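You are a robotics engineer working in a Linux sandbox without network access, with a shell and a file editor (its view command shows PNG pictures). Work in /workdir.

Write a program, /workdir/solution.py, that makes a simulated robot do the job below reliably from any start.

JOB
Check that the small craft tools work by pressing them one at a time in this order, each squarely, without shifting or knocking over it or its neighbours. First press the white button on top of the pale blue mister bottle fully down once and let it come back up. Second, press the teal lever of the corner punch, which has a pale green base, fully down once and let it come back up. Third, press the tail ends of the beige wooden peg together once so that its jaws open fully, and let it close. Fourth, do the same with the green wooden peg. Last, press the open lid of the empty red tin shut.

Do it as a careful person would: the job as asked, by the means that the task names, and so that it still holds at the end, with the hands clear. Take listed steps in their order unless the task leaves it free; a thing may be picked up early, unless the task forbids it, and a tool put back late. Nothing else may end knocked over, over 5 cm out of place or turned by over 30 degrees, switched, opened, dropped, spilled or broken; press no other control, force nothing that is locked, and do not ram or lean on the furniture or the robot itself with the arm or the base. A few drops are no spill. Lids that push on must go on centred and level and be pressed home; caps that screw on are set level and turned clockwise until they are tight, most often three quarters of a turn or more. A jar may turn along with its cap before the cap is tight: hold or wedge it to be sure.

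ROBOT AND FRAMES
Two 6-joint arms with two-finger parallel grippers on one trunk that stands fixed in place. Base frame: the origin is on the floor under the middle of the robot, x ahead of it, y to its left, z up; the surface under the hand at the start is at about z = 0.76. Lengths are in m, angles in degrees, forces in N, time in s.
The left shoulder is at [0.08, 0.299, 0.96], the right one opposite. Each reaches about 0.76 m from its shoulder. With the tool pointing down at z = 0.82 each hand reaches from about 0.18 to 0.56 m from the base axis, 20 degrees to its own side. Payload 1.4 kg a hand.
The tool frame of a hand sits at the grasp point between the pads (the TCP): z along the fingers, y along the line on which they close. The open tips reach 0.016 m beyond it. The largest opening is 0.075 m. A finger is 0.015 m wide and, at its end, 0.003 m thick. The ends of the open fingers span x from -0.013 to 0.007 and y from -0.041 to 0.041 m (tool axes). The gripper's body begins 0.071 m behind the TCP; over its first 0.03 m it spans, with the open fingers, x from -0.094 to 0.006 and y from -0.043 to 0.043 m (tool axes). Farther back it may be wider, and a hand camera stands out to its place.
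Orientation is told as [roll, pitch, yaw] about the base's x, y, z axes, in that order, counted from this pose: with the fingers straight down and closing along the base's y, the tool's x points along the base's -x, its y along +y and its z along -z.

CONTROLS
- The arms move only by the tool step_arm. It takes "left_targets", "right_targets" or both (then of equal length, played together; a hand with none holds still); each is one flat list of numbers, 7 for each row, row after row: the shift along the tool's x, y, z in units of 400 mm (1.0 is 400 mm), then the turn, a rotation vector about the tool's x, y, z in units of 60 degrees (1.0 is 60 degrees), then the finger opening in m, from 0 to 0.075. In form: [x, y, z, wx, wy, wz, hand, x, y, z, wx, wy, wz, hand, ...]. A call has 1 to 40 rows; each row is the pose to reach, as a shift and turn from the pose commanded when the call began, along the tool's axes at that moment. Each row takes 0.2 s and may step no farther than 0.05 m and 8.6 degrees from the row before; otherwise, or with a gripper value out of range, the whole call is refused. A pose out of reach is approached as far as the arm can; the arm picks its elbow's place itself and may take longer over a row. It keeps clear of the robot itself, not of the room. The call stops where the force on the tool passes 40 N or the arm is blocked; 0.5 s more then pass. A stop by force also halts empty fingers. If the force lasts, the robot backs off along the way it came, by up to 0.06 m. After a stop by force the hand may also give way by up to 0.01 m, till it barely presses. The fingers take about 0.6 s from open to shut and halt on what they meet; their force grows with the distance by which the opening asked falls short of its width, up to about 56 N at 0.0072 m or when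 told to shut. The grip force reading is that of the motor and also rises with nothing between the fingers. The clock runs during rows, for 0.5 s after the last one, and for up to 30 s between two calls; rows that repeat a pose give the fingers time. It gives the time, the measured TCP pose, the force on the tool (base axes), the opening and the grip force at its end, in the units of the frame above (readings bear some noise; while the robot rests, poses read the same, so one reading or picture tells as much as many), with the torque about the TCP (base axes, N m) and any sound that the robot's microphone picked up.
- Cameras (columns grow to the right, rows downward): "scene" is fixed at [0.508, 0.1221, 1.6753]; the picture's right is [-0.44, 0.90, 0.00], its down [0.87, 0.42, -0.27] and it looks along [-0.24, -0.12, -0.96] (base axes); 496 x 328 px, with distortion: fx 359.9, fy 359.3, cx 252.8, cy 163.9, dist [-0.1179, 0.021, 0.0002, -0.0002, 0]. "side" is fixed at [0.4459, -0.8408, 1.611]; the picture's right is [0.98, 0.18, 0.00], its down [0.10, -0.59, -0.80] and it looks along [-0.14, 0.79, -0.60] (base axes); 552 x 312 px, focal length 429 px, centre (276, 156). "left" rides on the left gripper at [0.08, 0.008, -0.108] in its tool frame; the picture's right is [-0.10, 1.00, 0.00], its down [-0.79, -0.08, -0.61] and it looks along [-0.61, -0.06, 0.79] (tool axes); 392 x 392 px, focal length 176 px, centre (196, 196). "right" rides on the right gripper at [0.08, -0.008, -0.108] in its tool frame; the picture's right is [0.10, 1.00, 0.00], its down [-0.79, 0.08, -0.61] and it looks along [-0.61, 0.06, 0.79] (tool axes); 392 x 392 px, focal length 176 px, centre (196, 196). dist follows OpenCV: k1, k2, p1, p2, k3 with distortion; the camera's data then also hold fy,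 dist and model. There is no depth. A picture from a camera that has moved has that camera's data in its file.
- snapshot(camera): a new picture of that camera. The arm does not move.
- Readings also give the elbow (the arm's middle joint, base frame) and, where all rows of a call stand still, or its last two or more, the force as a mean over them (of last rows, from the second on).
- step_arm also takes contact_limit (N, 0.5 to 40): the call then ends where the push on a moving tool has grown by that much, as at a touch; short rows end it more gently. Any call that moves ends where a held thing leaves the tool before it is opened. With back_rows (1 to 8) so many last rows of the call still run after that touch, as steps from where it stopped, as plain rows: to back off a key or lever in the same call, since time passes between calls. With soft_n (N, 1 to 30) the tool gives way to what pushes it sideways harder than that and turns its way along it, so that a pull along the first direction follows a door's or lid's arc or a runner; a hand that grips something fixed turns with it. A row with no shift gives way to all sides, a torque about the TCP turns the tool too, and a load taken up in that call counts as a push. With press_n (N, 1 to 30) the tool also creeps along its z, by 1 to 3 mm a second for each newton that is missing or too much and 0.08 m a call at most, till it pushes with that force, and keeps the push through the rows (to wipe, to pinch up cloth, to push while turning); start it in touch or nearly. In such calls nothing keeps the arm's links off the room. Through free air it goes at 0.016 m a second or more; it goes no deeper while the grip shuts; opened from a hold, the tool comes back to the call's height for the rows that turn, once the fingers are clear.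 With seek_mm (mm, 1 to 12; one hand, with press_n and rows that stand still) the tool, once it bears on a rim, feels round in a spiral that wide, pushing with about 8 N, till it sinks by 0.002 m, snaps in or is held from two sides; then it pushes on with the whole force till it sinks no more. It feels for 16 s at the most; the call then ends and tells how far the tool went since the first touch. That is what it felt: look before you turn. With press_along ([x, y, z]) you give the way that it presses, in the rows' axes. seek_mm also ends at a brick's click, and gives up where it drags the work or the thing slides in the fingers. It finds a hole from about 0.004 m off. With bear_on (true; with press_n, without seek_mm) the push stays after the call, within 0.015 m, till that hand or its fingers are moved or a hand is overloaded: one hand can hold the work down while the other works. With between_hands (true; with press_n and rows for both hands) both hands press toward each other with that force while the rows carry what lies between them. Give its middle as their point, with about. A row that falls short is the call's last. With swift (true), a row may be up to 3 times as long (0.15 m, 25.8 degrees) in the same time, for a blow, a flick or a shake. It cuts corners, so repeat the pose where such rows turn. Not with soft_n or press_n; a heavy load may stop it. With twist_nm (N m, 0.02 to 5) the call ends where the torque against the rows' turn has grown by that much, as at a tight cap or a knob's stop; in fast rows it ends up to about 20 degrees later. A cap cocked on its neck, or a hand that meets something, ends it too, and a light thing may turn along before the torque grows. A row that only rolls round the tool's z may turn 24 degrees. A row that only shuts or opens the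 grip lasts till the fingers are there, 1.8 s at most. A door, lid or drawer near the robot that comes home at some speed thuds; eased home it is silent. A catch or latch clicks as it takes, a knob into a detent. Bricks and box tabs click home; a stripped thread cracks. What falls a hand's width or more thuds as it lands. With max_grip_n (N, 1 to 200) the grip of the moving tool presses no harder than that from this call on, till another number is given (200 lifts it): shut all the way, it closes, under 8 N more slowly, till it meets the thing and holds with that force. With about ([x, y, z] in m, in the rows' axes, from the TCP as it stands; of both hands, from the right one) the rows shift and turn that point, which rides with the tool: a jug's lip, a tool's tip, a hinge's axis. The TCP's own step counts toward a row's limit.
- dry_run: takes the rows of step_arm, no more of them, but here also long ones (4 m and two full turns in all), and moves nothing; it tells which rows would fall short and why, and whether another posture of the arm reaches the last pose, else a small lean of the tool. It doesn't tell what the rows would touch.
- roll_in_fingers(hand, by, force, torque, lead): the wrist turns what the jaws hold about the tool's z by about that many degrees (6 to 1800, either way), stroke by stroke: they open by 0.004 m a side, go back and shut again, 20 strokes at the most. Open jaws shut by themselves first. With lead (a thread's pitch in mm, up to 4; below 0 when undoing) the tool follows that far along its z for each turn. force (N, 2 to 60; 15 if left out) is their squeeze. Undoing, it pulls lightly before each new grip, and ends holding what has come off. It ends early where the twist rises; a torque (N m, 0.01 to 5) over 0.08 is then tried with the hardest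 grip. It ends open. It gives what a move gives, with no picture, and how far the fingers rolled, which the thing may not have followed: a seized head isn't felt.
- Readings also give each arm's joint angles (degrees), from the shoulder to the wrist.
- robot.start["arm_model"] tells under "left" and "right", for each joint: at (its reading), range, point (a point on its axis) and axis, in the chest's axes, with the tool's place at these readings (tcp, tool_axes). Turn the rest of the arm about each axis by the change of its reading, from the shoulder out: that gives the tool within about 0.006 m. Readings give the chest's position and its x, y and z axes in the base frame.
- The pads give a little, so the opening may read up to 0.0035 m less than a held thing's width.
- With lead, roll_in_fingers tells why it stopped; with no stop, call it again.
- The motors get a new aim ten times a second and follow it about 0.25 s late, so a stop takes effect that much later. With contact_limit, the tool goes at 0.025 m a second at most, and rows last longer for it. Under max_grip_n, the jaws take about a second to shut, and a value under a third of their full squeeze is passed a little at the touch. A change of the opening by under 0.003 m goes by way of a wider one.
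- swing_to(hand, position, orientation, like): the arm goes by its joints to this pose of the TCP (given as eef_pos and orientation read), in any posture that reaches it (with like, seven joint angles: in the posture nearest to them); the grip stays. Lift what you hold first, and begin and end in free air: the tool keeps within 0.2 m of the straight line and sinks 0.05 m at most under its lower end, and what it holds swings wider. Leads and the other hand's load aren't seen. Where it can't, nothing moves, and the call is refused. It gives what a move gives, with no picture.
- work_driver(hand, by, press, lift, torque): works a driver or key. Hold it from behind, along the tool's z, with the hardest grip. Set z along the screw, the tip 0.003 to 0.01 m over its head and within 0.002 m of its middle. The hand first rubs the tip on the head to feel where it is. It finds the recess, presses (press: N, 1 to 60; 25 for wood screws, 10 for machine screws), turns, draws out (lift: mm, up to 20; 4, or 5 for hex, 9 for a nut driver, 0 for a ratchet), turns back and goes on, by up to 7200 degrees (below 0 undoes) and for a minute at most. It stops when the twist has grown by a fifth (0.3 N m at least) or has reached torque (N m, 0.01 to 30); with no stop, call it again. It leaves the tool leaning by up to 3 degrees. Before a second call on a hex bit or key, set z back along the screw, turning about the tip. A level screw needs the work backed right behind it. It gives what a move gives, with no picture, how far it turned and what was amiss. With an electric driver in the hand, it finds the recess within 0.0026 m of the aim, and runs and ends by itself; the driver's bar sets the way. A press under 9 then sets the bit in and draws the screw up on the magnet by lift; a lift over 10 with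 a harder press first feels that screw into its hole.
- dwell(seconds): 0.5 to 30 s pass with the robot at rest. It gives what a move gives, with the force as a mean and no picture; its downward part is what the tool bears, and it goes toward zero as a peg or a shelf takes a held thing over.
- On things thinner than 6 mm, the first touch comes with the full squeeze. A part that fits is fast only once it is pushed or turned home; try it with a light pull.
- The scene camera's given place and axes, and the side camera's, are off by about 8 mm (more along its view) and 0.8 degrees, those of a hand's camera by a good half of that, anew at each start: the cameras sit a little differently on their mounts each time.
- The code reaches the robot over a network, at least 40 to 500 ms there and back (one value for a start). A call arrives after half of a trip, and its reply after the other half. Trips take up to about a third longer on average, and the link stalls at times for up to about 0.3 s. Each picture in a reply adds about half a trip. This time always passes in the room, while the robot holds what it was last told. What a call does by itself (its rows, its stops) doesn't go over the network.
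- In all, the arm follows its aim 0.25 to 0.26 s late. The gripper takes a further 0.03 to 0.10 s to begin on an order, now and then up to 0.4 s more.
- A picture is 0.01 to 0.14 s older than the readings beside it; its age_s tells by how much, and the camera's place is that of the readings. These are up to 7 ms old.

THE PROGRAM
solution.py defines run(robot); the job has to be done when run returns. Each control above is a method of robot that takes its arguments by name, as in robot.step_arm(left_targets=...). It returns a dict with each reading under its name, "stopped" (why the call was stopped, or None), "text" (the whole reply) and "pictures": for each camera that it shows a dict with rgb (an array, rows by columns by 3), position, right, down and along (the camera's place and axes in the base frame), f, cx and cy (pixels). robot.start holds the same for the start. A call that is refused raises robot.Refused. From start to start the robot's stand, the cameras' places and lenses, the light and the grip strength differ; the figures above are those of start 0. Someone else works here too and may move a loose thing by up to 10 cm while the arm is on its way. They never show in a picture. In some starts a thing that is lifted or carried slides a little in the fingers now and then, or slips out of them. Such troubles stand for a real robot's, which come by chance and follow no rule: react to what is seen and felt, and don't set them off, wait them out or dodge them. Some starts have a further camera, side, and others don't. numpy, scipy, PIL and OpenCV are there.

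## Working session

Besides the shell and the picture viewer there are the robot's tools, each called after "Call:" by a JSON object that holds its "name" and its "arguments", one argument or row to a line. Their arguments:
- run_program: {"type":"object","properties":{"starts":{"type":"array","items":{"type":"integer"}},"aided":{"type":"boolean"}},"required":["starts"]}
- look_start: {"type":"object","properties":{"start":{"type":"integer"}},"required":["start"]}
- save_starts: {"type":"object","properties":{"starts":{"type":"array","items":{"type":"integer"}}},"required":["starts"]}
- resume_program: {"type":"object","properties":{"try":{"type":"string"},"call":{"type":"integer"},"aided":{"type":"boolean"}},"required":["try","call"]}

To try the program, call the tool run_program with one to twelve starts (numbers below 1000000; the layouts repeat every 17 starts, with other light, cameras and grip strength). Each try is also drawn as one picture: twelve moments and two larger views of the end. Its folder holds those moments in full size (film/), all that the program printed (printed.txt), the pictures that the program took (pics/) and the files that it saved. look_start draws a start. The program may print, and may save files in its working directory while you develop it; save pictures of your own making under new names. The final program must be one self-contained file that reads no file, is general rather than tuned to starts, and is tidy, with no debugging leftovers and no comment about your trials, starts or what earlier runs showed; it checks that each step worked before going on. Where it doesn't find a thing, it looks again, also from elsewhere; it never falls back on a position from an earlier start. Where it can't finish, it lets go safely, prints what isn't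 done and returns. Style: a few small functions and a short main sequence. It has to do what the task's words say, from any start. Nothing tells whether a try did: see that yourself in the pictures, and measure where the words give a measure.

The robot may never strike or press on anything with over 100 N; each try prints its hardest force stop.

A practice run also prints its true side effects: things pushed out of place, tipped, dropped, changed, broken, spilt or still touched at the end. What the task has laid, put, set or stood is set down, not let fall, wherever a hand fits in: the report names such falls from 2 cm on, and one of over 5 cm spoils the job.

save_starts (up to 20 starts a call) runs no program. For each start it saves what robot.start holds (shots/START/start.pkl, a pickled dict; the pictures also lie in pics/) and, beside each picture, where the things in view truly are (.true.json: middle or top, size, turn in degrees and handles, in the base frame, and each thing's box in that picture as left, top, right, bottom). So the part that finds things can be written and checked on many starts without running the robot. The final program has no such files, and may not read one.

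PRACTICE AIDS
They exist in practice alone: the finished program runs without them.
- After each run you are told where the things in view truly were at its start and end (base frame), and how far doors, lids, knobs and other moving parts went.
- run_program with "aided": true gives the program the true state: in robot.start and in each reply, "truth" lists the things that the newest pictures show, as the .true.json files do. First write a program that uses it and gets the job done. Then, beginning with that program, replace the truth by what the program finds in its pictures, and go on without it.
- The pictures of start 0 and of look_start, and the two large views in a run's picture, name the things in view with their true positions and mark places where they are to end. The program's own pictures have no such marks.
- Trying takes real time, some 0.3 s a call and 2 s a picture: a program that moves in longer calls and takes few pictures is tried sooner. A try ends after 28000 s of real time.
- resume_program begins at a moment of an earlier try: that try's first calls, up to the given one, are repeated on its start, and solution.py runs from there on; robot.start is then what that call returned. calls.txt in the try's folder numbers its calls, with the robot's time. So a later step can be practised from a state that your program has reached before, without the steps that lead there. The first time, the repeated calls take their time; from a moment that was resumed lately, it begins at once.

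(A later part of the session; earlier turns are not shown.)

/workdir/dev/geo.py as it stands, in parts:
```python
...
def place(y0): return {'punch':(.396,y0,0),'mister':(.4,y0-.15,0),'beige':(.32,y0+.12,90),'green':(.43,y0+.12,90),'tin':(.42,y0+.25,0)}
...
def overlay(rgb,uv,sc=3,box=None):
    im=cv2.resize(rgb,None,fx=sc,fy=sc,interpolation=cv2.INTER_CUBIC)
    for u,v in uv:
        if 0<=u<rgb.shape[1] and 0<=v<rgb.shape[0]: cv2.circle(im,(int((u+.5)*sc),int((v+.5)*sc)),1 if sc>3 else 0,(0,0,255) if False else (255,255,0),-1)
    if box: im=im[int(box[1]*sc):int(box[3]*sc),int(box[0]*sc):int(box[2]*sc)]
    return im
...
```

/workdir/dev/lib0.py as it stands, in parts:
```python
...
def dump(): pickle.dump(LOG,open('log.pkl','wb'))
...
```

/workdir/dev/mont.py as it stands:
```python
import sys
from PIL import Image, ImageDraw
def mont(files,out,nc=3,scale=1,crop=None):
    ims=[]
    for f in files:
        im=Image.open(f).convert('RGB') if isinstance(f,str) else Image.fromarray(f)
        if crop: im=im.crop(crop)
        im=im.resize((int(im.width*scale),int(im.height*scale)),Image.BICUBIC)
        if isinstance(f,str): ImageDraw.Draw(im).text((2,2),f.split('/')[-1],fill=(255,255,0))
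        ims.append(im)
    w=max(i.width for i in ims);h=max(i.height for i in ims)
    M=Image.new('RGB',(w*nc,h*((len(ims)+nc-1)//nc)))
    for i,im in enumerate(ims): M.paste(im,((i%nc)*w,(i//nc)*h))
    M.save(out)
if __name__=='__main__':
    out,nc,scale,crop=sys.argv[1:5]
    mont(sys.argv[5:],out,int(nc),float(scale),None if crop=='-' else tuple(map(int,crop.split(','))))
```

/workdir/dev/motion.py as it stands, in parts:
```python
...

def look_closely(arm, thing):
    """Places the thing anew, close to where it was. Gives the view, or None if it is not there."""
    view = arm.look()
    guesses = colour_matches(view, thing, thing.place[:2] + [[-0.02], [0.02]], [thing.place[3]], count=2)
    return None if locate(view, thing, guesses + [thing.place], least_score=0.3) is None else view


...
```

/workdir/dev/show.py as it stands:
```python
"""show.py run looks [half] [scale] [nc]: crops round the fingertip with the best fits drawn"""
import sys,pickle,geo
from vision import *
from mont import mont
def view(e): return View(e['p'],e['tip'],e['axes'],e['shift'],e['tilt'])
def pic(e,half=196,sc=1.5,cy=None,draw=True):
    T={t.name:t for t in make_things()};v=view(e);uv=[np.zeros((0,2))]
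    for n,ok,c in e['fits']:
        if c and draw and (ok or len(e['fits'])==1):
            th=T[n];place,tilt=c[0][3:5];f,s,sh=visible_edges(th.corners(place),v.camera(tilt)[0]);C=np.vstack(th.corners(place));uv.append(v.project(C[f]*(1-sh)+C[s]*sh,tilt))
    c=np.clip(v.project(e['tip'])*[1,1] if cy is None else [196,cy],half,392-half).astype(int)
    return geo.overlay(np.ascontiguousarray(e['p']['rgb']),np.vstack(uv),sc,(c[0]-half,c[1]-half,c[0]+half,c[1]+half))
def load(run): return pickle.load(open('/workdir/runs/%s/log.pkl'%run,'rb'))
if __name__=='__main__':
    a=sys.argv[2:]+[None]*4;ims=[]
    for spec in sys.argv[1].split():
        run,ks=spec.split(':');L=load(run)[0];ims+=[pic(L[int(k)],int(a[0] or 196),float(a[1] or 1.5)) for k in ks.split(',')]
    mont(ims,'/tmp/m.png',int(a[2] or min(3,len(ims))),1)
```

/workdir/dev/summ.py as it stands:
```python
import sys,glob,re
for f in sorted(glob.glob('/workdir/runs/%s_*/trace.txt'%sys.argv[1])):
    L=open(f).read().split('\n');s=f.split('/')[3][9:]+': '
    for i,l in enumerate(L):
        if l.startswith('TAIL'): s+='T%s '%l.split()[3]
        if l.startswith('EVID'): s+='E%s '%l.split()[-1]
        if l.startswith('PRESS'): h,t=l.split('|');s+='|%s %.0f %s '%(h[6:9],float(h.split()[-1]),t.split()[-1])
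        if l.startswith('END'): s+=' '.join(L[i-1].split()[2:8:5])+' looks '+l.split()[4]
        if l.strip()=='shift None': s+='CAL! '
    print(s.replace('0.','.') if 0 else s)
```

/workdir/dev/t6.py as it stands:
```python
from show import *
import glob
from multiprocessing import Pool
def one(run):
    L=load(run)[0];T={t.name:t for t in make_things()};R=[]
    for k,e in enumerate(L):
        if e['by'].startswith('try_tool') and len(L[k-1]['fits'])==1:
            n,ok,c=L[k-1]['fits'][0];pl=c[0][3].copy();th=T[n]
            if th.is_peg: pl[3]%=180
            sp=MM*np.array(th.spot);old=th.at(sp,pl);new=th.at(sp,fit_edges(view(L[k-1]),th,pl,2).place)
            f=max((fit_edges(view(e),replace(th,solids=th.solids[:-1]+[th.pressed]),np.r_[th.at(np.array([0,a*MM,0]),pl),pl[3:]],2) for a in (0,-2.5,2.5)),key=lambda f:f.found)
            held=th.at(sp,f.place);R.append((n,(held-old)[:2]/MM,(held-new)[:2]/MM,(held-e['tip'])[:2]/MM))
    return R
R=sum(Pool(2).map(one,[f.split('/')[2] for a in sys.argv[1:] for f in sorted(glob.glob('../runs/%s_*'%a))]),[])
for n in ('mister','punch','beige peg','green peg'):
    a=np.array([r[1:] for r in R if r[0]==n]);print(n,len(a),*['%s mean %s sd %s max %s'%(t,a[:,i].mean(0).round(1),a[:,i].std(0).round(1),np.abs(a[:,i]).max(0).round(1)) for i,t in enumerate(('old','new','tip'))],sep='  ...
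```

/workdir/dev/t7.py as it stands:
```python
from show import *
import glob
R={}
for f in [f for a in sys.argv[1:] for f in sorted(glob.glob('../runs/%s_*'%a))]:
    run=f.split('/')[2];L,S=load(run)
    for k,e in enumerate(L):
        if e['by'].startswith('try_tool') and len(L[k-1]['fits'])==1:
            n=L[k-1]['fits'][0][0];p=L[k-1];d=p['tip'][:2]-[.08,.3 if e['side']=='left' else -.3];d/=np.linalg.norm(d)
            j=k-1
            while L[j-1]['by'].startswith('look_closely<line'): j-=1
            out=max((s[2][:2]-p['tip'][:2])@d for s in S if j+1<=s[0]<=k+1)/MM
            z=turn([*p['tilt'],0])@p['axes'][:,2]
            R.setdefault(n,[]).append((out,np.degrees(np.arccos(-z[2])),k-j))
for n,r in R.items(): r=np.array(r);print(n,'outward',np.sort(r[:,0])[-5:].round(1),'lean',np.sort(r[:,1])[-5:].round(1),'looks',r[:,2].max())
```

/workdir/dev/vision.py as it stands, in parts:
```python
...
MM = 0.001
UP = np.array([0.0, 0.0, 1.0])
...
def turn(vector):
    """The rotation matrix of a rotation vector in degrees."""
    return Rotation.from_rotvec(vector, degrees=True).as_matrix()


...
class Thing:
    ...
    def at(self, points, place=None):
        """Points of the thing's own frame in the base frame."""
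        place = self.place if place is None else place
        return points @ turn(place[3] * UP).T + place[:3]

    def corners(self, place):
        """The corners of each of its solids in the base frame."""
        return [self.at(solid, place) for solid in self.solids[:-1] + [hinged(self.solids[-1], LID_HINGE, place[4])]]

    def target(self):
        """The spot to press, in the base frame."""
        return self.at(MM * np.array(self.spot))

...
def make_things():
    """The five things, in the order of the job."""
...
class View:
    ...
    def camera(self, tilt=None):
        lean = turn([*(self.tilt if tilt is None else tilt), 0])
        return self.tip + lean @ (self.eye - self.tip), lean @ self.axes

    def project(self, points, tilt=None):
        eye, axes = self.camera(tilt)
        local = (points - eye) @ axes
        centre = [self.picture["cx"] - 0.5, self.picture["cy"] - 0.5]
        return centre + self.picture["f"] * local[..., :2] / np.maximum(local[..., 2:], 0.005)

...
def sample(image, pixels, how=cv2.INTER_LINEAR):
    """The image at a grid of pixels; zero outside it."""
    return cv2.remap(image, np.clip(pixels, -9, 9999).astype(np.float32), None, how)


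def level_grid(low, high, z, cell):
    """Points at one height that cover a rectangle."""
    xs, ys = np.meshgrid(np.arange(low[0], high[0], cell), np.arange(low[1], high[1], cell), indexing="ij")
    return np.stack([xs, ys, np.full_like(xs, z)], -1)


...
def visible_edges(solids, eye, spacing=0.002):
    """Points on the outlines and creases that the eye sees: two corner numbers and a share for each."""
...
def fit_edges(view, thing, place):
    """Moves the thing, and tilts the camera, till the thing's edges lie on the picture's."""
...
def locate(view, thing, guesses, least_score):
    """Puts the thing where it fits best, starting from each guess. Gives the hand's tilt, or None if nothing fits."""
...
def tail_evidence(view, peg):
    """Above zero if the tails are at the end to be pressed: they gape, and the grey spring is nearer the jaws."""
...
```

```bash
cd /workdir/dev; python summ.py 021; python summ.py 022; python t6.py '02[12]'; python t7.py '02[12]'
```

```text
321: |mis 7 -7.4/16 E0.26 E-0.43 |pun 10 -10.5/16 E0.38 E-0.54 T-0.42 |bei 3 -6.3/13 E0.32 E-0.20 T0.62 |gre 4 -5.6/12 E0.37 E-0.21 |tin 1 -0.6/14 0.58=0.81*0.72 a-2 looks 27
4401: |mis 7 -7.2/16 E0.32 E-0.54 |pun 9 -10.0/16 E0.29 E-0.36 T-0.23 |bei 6 -6.9/13 E0.26 E-0.14 T0.72 |gre 3 -6.2/13 E0.34 E-0.16 |tin 1 -0.5/12 0.70=0.94*0.74 a-1 looks 27
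4402: |mis 7 -7.1/16 E0.39 E-0.33 |pun 8 -11.0/18 E0.43 E-0.43 T-0.35 |bei 7 -6.2/14 E0.23 E-0.33 T0.71 |gre 7 -5.0/13 E0.35 E-0.17 |tin 1 -0.6/14 0.47=0.67*0.69 a-2 looks 27
4403: |mis 8 -7.7/15 E0.35 E-0.43 |pun 12 -8.6/14 E0.34 E-0.30 T-0.77 |bei 6 -6.8/13 E0.20 E-0.13 T0.81 |gre 7 -7.5/14 E0.32 E-0.18 |tin 1 -1.1/13 0.56=0.91*0.62 a-2 looks 28
4404: |mis 8 -7.9/16 E0.28 E-0.32 |pun 7 -11.0/16 E0.41 E-0.34 T0.67 |bei 1 -0.0/13 E-0.27 T-0.89 |bei 7 -5.1/13 E0.29 E-0.31 T0.52 |gre 6 -5.4/12 E0.38 E-0.35 |tin 1 -0.3/12 0.40=0.60*0.66 a-3 looks 34
4405: |mis 7 -5.9/16 E0.27 E-0.31 |pun 11 -9.3/16 E0.15 E-0.34 T-0.80 |bei 3 -6.8/12 E0.25 E-0.10 T0.64 |gre 3 -7.9/14 E0.37 E-0.14 |tin 1 -2.4/12 0.59=0.89*0.66 a-2 looks 30
4406: |mis 7 -6.5/15 E0.32 E-0.04 E-0.44 |pun 10 -10.1/15 E0.38 E-0.51 T-0.84 |bei 7 -6.4/14 E0.19 E-0.16 T-0.68 |gre 7 -6.1/12 E0.38 E-0.20 |tin 1 -1.8/13 0.45=0.68*0.65 a-4 looks 32
4407: |mis 7 -7.8/16 E0.27 E-0.42 |pun 7 -10.1/17 E0.46 E-0.41 T-1.19 |bei 7 -4.8/13 E0.23 E-0.19 T1.20 |gre 8 -7.4/14 E0.29 E-0.16 |tin 0 2.0/12 0.63=0.89*0.71 a-0 looks 26
4408: |mis 7 -8.0/17 E0.27 E-0.12 |pun 7 -11.2/16 E0.31 E-0.60 T-0.47 |bei 7 -6.0/13 E0.24 E-0.20 T-0.78 |gre 7 -5.6/12 E0.24 E-0.24 |tin 1 -1.1/14 0.61=0.88*0.70 a-2 looks 26
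mister outward [ 2.   3.2  4.8  5.6 24.7] lean [0.6 0.7 0.7 0.7 0.7] looks 2.0
punch outward [ 1.   1.1  2.3  3.1 13.3] lean [0.7 0.7 0.7 0.8 1. ] looks 3.0
beige peg outward [2.3 2.3 3.1 3.2 3.3] lean [0.5 0.6 0.7 0.7 0.9] looks 4.0
green peg outward [1.3 2.2 2.5 2.8 3. ] lean [0.8 0.8 0.8 1.  6.6] looks 3.0
multiprocessing.pool.RemoteTraceback: 
"""
Traceback (most recent call last):
  File "/workdir/dev/t6.py", line 10, in one
    sp=MM*np.array(th.spot);old=th.at(sp,pl);new=th.at(sp,fit_edges(view(L[k-1]),th,pl,2).place)
                                                          ~~~~~~~~~^^^^^^^^^^^^^^^^^^^^^^
TypeError: fit_edges() takes 3 positional arguments but 4 were given
"""

The above exception was the direct cause of the following exception:

Traceback (most recent call last):
  File "/workdir/dev/t6.py", line 14, in <module>
    R=sum(Pool(2).map(one,[f.split('/')[2] for a in sys.argv[1:] for f in sorted(glob.glob('../runs/%s_*'%a))]),[])
          ~~~~~~~~~~~^^^^^^^^^^^^^^^^^^^^^^^^^^^^^^^^^^^^^^^^^^^^^^^^^^^^^^^^^^^^^^^^^^^^^^^^^^^^^^^^^^^^^^^^^^
TypeError: fit_edges() takes 3 positional arguments but 4 were given
```

```bash
cd /workdir/dev; f(){ grep -E "^look|$2" ../runs/022_start$1/trace.txt | awk -v a="$3" -v b="$4" '$0~a{s=1} s{print} s&&$0~b{exit}' | sed 's/ ori.*tilt/ t/; s/look_closely/lc/; s/0.7600 //g; s/ a-*0 / /g; s/  */ /g' | cut -c1-$5; }; f 4404 "beige|PRESS" "PRESS punch" "PRESS beige" 125 | tail -n +4; echo; f 4403 "punch|PRESS|xy" "PRESS mister" "EVID punch" 230 | tail -n +5
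```

```text
look 13 survey<find left [0.2609 0.0166 0.9424] t [0. 0.]
 beige peg OK 0.80=0.81*0.99 @0.3202 0.0199 0.7597 y-89 t2.7 -1.7 | 0.13=0.52*0.26 @0.3064 0.0185 0.7598 y90 t2.7 -1.7
look 14 lc<line_up left [0.3214 0.0172 0.7959] t [ 2.7 -1.7]
 beige peg OK 0.62=0.64*0.97 @0.3187 0.0209 y-88 t2.7 -1.7 | 0.62=0.64*0.97 @0.3187 0.0208 y-88 t2.7 -1.7
TAIL beige peg 0.67 yaw -88
look 15 lc<line_up left [0.3186 0.0433 0.7834] t [ 2.7 -1.7]
 beige peg OK 0.70=0.75*0.92 @0.3195 0.0165 0.7592 y-88 t2.7 -1.7 | 0.63=0.69*0.91 @0.3189 0.0216 0.7599 y-88 t2.7 -1.7
look 16 lc<line_up left [0.3189 0.0404 0.7809] t [ 2.7 -1.7]
 beige peg OK 0.76=0.83*0.92 @0.3173 0.0156 0.7601 y-88 t2.7 -1.7 | 0.75=0.82*0.91 @0.3172 0.0156 0.7602 y-88 t2.7 -1.7
look 17 lc<line_up left [0.3172 0.038 0.7811] t [ 2.7 -1.7]
 beige peg OK 0.65=0.73*0.88 @0.3173 0.0153 0.7604 y-88 t2.7 -1.7 | 0.64=0.72*0.88 @0.3173 0.0153 0.7604 y-88 t2.7 -1.7
PRESS beige peg 1.3313704039608183 | 9.0/1 8.9/1 7.8/2 5.8/1 3.3/1 1.6/2 1.3/4 1.1/4 0.9/6 0.7/9 0.7/8 0.5/10 0.3/11 0.1/12 -

look 8 survey<find left [0.3478 0.0054 0.9412] t [0. 0.]
 punch OK 0.96=0.96*0.99 @0.3940 -0.0099 y0 t2.9 3.0 | 0.71=0.76*0.93 @0.4096 -0.0099 y-180 t3.0 2.8 | 0.32=0.59*0.53 @0.3796 -0.0177 y-90 t2.3 5.9
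look 9 lc<line_up left [ 0.3799 -0.0119 0.831 ] t [2.9 3. ]
 punch OK 0.64=0.97*0.66 @0.3952 -0.0103 y-0 t2.6 3.1 | 0.64=0.97*0.66 @0.3952 -0.0103 y-0 t2.6 3.1
look 10 lc<line_up left [ 0.3789 -0.0094 0.8149] t [2.9 3. ]
 punch OK 0.51=0.92*0.56 @0.3950 -0.0104 y-0 t2.4 3.2 | 0.51=0.92*0.56 @0.3949 -0.0104 y0 t2.4 3.3
PRESS punch 11.603947188933375 | 9.8/0 6.0/0 4.2/0 3.0/2 1.5/3 0.2/4 -0.5/4 -1.2/4 -1.8/5 -2.3/6 -2.6/6 -3.7/7 -4.8/8 -6.3/8 -7.4/9 -7.5/9 -7.7/10 -7.7/10 -7.9/10 -8.1/12 -8.2/12 -8.3/12 -8.4/14 -8.6/14
 xy 0,1 -1,1 -0,0 2,-1 2,-1 2,-2 2,-2 2,-2 2,-2 2,-1 2,-1 2,-1 1,-1 2,-1 1,-1 1,-1 1,-1 1,-1 1,-1 1,-2 0,-2 1,-1 1,-1 1,-1
look 11 try_tool<run left [ 0.3798 -0.0116 0.7944] t [2.9 3. ]
EVID punch 0.34
```

```bash
cd /workdir/dev; python - <<'E'
from show import *
for run in ('022_start4403','022_start4405','022_start4406'):
    L,S=load(run)
    k=[k for k,e in enumerate(L) if e['by'].startswith('try_tool') and len(L[k-1]['fits'])==1 and L[k-1]['fits'][0][0]=='punch'][0]
    th=make_things()[1];th.place=L[k-1]['fits'][0][2][0][3];s=th.target()
    print(run,L[k]['side'],'held',((fit_edges(view(L[k]),replace(th,solids=th.solids[:-1]+[th.pressed]),th.place).place-th.place)[:2]/MM).round(1),'after',((fit_edges(view(L[k+1]),th,th.place).place-th.place)[:2]/MM).round(1))
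    print('  ',' '.join('[%.0f,%.0f,%.0f told %.0f,%.0f,%.0f]'%(*(e[3]-s)/MM,*(e[2]-s)/MM) for e in S if e[0]==k+1))
ims=[]
for run,k in (('022_start4404',14),('022_start4401',None),('022_start4407',None)):
    L=load(run)[0];k=k or [k for k,e in enumerate(L) if e['by']=='look_closely<line_up' and e['fits'][0][0]=='beige peg'][0]
    e=L[k];v=view(e);c=v.project(e['fits'][0][2][0][3][:3]+.005*UP).astype(int)
    th=make_things()[2];place,tilt=e['fits'][0][2][0][3:5];f,s,sh=visible_edges(th.corners(place),v.camera(tilt)[0]);C=np.vstack(th.corners(place));uv=v.project(C[f]*(1-sh)+C[s]*sh,tilt)
    ims+=[geo.overlay(np.ascontiguousarray(e['p']['rgb']),u,6,(c[0]-45,c[1]-14,c[0]+45,c[1]+14)) for u in (uv[:0],uv)]
mont(ims,'/tmp/m.png',2,1)
E
```

```text
022_start4403 left held [-1.2  0.2] after [-5.3  2.6]
   [0,-1,-8 told -30,32,-49] [0,-0,-8 told -29,31,-46] [-0,-0,-8 told -28,30,-43] [-0,0,-7 told -27,29,-40] [-0,0,-6 told -26,29,-37] [-1,0,-5 told -25,28,-34] [-0,0,-5 told -24,27,-31] [-0,0,-4 told -23,26,-28] [-4,3,-3 told -22,25,-25] [-4,2,-2 told -19,22,-22] [-3,3,-2 told -16,20,-19] [-3,3,-1 told -13,17,-16] [-3,3,1 told -11,14,-13] [-4,3,1 told -8,12,-10] [-3,3,1 told -5,10,-7] [-3,4,1 told -2,7,-4] [-0,3,4 told 1,3,-1] [1,1,6 told 1,2,2] [1,1,9 told 0,1,5] [-2,2,24 told 0,0,30]
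022_start4405 right held [-0.5  1.5] after [1.8 1.7]
   [-1,-0,-9 told -3,-3,-40] [-1,-0,-9 told -2,-2,-37] [-1,-1,-9 told 0,-1,-34] [-1,-0,-8 told 2,1,-31] [-0,-1,-8 told 4,2,-28] [-1,-1,-6 told 5,3,-25] [-1,-0,-5 told 6,4,-22] [-1,-0,-4 told 7,5,-19] [-1,-0,-2 told 8,6,-16] [-0,0,-1 told 9,6,-13] [2,1,1 told 10,7,-10] [5,3,1 told 10,7,-7] [5,4,2 told 8,6,-4] [4,4,2 told 7,4,-1] [5,3,2 told 5,3,2] [4,3,3 told 3,2,5] [2,2,3 told 2,1,8] [1,1,6 told 2,1,11] [-3,-2,22 told 0,0,30]
022_start4406 left held [-1.2 -0.3] after [-1.3 -1. ]
   [0,-0,-10 told -17,18,-50] [-0,-1,-10 told -16,17,-47] [0,-0,-10 told -15,16,-44] [0,-0,-9 told -14,15,-41] [0,-0,-9 told -13,15,-38] [-0,-1,-8 told -12,14,-35] [-0,-0,-7 told -11,13,-32] [-0,-0,-5 told -10,13,-29] [-0,-0,-5 told -10,13,-26] [-0,-0,-3 told -9,12,-23] [-0,-0,-2 told -8,12,-20] [-0,-0,-0 told -7,11,-17] [-0,0,-0 told -7,10,-14] [-2,3,1 told -6,9,-11] [-2,3,1 told -4,7,-8] [-2,3,1 told -1,4,-5] [1,1,2 told 1,1,-2] [2,-0,5 told 1,0,1] [1,-0,6 told 0,1,4] [-0,-0,7 told 1,-0,7] [-3,2,22 told 0,0,30]
```

View /tmp/m.png

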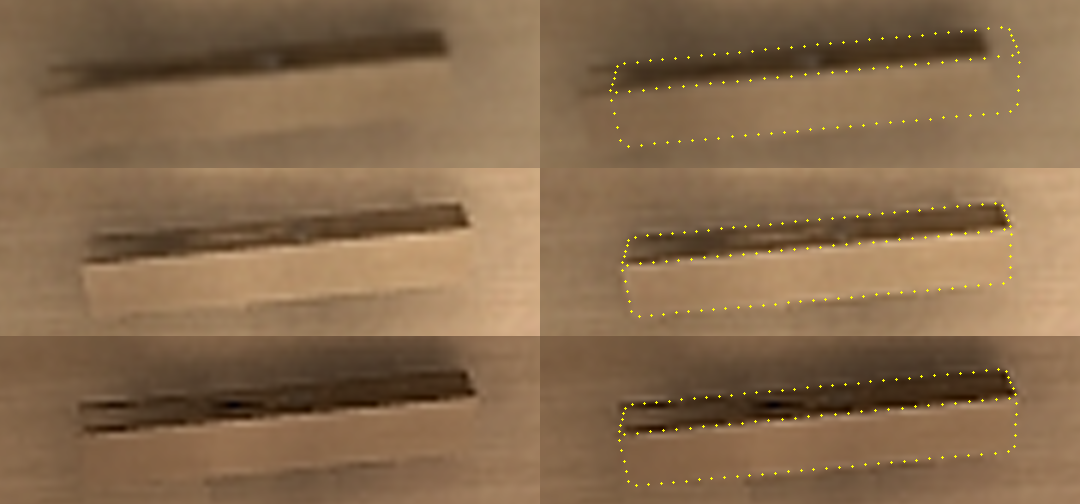

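```bash
cd /workdir/dev; cat > t8.py <<'E'
from show import *
import glob
D=[];P=[]
for f in sorted(glob.glob('../runs/01[1-7]_*')+glob.glob('../runs/02[1-9]_*')):
    run=f.split('/')[2]
    try: L,S=load(run)
    except Exception: continue
    for k,e in enumerate(L):
        if e['by'].startswith('try_tool') and len(L[k-1]['fits'])==1 and k+1<len(L):
            n=L[k-1]['fits'][0][0];p=L[k-1]['tip']-.012*UP;st=[s for s in S if s[0]==k][-1:]+[s for s in S if s[0]==k+1][:-1]
            told=np.array([s[2]-p for s in st])/MM;tip=np.array([s[3]-st[0][3] for s in st])/MM
            lin=told[0,:2]*np.clip((told[:,2:]+3)/(told[0,2]+3),0,1);j=np.linalg.norm(tip[:,:2],axis=1).argmax()
            D.append((n,tip[j,:2],(told[:,:2]-lin)[j]))
        if e['by']=='look_closely<line_up' and 'peg' in e['fits'][0][0] and L[k-1]['by'].startswith('survey'):
            P.append((run[9:],e))
pickle.dump(P,open('/tmp/pegs.pkl','wb'));print(len(P))
for n in ('mister','punch','beige peg','green peg'):
    a=np.array([d[1] for d in D if d[0]==n]);b=np.array([d[2] for d in D if d[0]==n]);m=np.linalg.norm(a,axis=1);al=(a*b).sum(1)/m
    print(n,'tip moved med %.1f max %.1f'%(np.median(m),m.max()),'surplus command along it',np.percentile(al,[10,50,90]).round(1))
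E
python t8.py
cat > t9.py <<'E'
from show import *
P=pickle.load(open('/tmp/pegs.pkl','rb'));T={t.name:t for t in make_things()};Q=[]
for run,e in P:
    n,ok,c=e['fits'][0];th=T[n];pl=c[0][3];pl=pl.copy() if len(pl)==5 else np.r_[pl[:2],.76,pl[2],0];v=view(e);th.place=pl
    locate(v,th,[np.r_[th.at(np.array([a*MM,0,0])),pl[3:]] for a in (0,-4,4)],0);moved=(th.place-pl)[1]/MM;th.place[3]%=180
    if abs(moved)>1: print(run,n,'moved %.1f'%moved)
    facing=np.sign((v.eye-th.target())@turn(th.place[3]*UP)[:,1]);side=level_grid((-45,4),(46,8),4.5*facing,1.0)[...,[0,2,1]]
    Q.append((run,n,np.log(sample(v.rgb,v.project(th.at(MM*side))).mean(1)+8)))
pickle.dump(Q,open('/tmp/prof.pkl','wb'))
im=np.full((440,1100,3),255,np.uint8)
for run,n,p in Q:
    for r,w in enumerate(([-1,0,2],[1/3,1/3,1/3])):
        y=p@w;y=y-y[[5,6,7,8,9,-10,-9,-8,-7,-6]].mean()
        cv2.polylines(im,[np.c_[np.arange(91)*6+550*(n[0]=='g'),40+r*220-y*110].astype(np.int32)],False,(150,60,60),1,cv2.LINE_AA)
for x0 in(0,550):
    for x in(15,45,75): cv2.line(im,(x0+6*x,0),(x0+6*x,440),(0,0,255))
cv2.imwrite('/tmp/m.png',im)
E
python t9.py
```

```text
65
mister tip moved med 2.6 max 342.2 surplus command along it [1.4 3.2 5.7]
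punch tip moved med 3.5 max 6.7 surplus command along it [2.  3.2 7.3]
beige peg tip moved med 5.1 max 6.7 surplus command along it [2.8 4.1 5.4]
green peg tip moved med 4.1 max 7.1 surplus command along it [2.  3.7 5.4]
4404 beige peg moved -4.4
```

View /tmp/m.png

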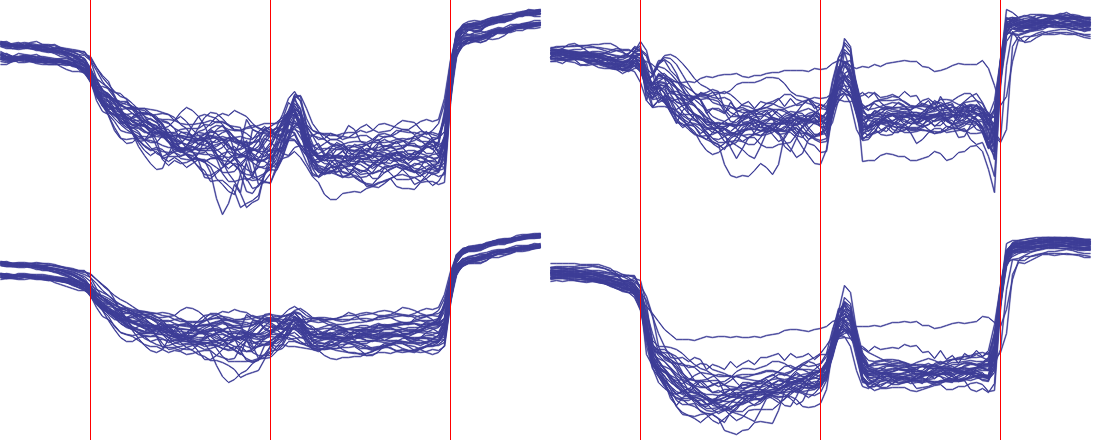

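```bash
cd /workdir/dev; cat > t10.py <<'E'
from show import *
def tail2(view, peg):
    facing = np.sign((view.eye - peg.target()) @ turn(peg.place[3] * UP)[:, 1])
    flank = level_grid((-41, 3), (42, 7), 4.5 * facing, 1.0)[..., [0, 2, 1]] * [-np.sign(peg.spot[0]), 1, 1]
    pale = np.log(sample(view.rgb, view.project(peg.at(MM * flank))).mean(1) + 8) @ [-1, 0, 2]
    model = np.interp(np.arange(-35, 36), [-32, -18, 1, 4, 7, 29, 31], [1, 0, 0, 0.8, 0, 0, 1.2])
    def match(line): return max(np.corrcoef(line[k:k + len(model)], model)[0, 1] for k in range(13))
    return match(pale) - match(pale[::-1])
P=pickle.load(open('/tmp/pegs.pkl','rb'));T={t.name:t for t in make_things()};R=[]
for run,e in P:
    n,ok,c=e['fits'][0];th=T[n];pl=c[0][3];pl=pl.copy() if len(pl)==5 else np.r_[pl[:2],.76,pl[2],0];v=view(e);th.place=pl
    locate(v,th,[np.r_[th.at(np.array([a*MM,0,0])),pl[3:]] for a in (0,-4,4)],0);th.place[3]%=180;p=th.place.copy();o=[]
    for d in ((0,0),(4.5,0),(-4.5,0),(0,1),(0,-1)):
        th.place=np.r_[th.at(MM*np.array([*d,0.]),p),p[3:]];o.append((tail_evidence(v,th),tail2(v,th)))
    R.append((run,n,np.array(o),p[2],fit_edges(v,th,p).found))
for n in ('beige peg','green peg'):
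    r=[x for x in R if x[1]==n];a=np.array([x[2] for x in r])
    for j,t in enumerate(('old','new')): print(n,t,'min',a[:,:,j].min(0).round(2),'mean',a[:,:,j].mean(0).round(2),'sd',a[:,0,j].std().round(2))
    print('  worst',[(x[0],x[2][0].round(2).tolist(),round(x[3],4),round(float(x[4]),2)) for x in sorted(r,key=lambda x:x[2][0,1])[:2]])
E
python t10.py
```

```text
beige peg old min [ 0.23 -0.91  0.44  0.18  0.02] mean [ 0.69 -0.67  0.77  0.53  0.36] sd 0.22
beige peg new min [0.12 0.12 0.13 0.09 0.09] mean [0.17 0.17 0.21 0.15 0.17] sd 0.03
  worst [('201', [0.42, 0.12], np.float64(0.7592), 0.89), ('321', [0.43, 0.12], np.float64(0.7597), 0.92)]
green peg old min [-0.01 -0.89  0.12  0.05 -0.14] mean [ 0.6  -0.52  0.5   0.56  0.16] sd 0.23
green peg new min [ 0.06  0.06  0.07  0.03 -0.01] mean [0.2  0.19 0.24 0.15 0.19] sd 0.04
  worst [('200', [-0.01, 0.06], np.float64(0.7588), 0.98), ('107', [0.3, 0.14], np.float64(0.7584), 0.99)]
```

```bash
cd /workdir/dev; python - <<'E'
from show import *
P=pickle.load(open('/tmp/pegs.pkl','rb'));T={t.name:t for t in make_things()};ims=[]
for run,e in P:
    n,ok,c=e['fits'][0]
    if run!='200' or n[0]!='g': continue
    th=T[n];pl=c[0][3];pl=pl.copy() if len(pl)==5 else np.r_[pl[:2],.76,pl[2],0];v=view(e);th.place=pl
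    locate(v,th,[np.r_[th.at(np.array([a*MM,0,0])),pl[3:]] for a in (0,-4,4)],0);place=th.place;print(((v.eye-place[:3])/MM).round(),(place-pl)[:3]/MM,e['tilt'])
    f,s,sh=visible_edges(th.corners(place),v.camera()[0]);C=np.vstack(th.corners(place));uv=v.project(C[f]*(1-sh)+C[s]*sh);c=v.project(place[:3]+.005*UP).astype(int)
    ims+=[geo.overlay(np.ascontiguousarray(e['p']['rgb']),u,5,(c[0]-45,c[1]-14,c[0]+45,c[1]+14)) for u in (uv[:0],uv)]
mont(ims,'/tmp/m.png',2,1)
E
```

```text
[-67.  32. 157.] [ 0.68 -0.11 -1.37] [1.59 0.21]
[-33.  78. 156.] [ 0.23 -0.44 -1.19] [0.99 1.15]
```

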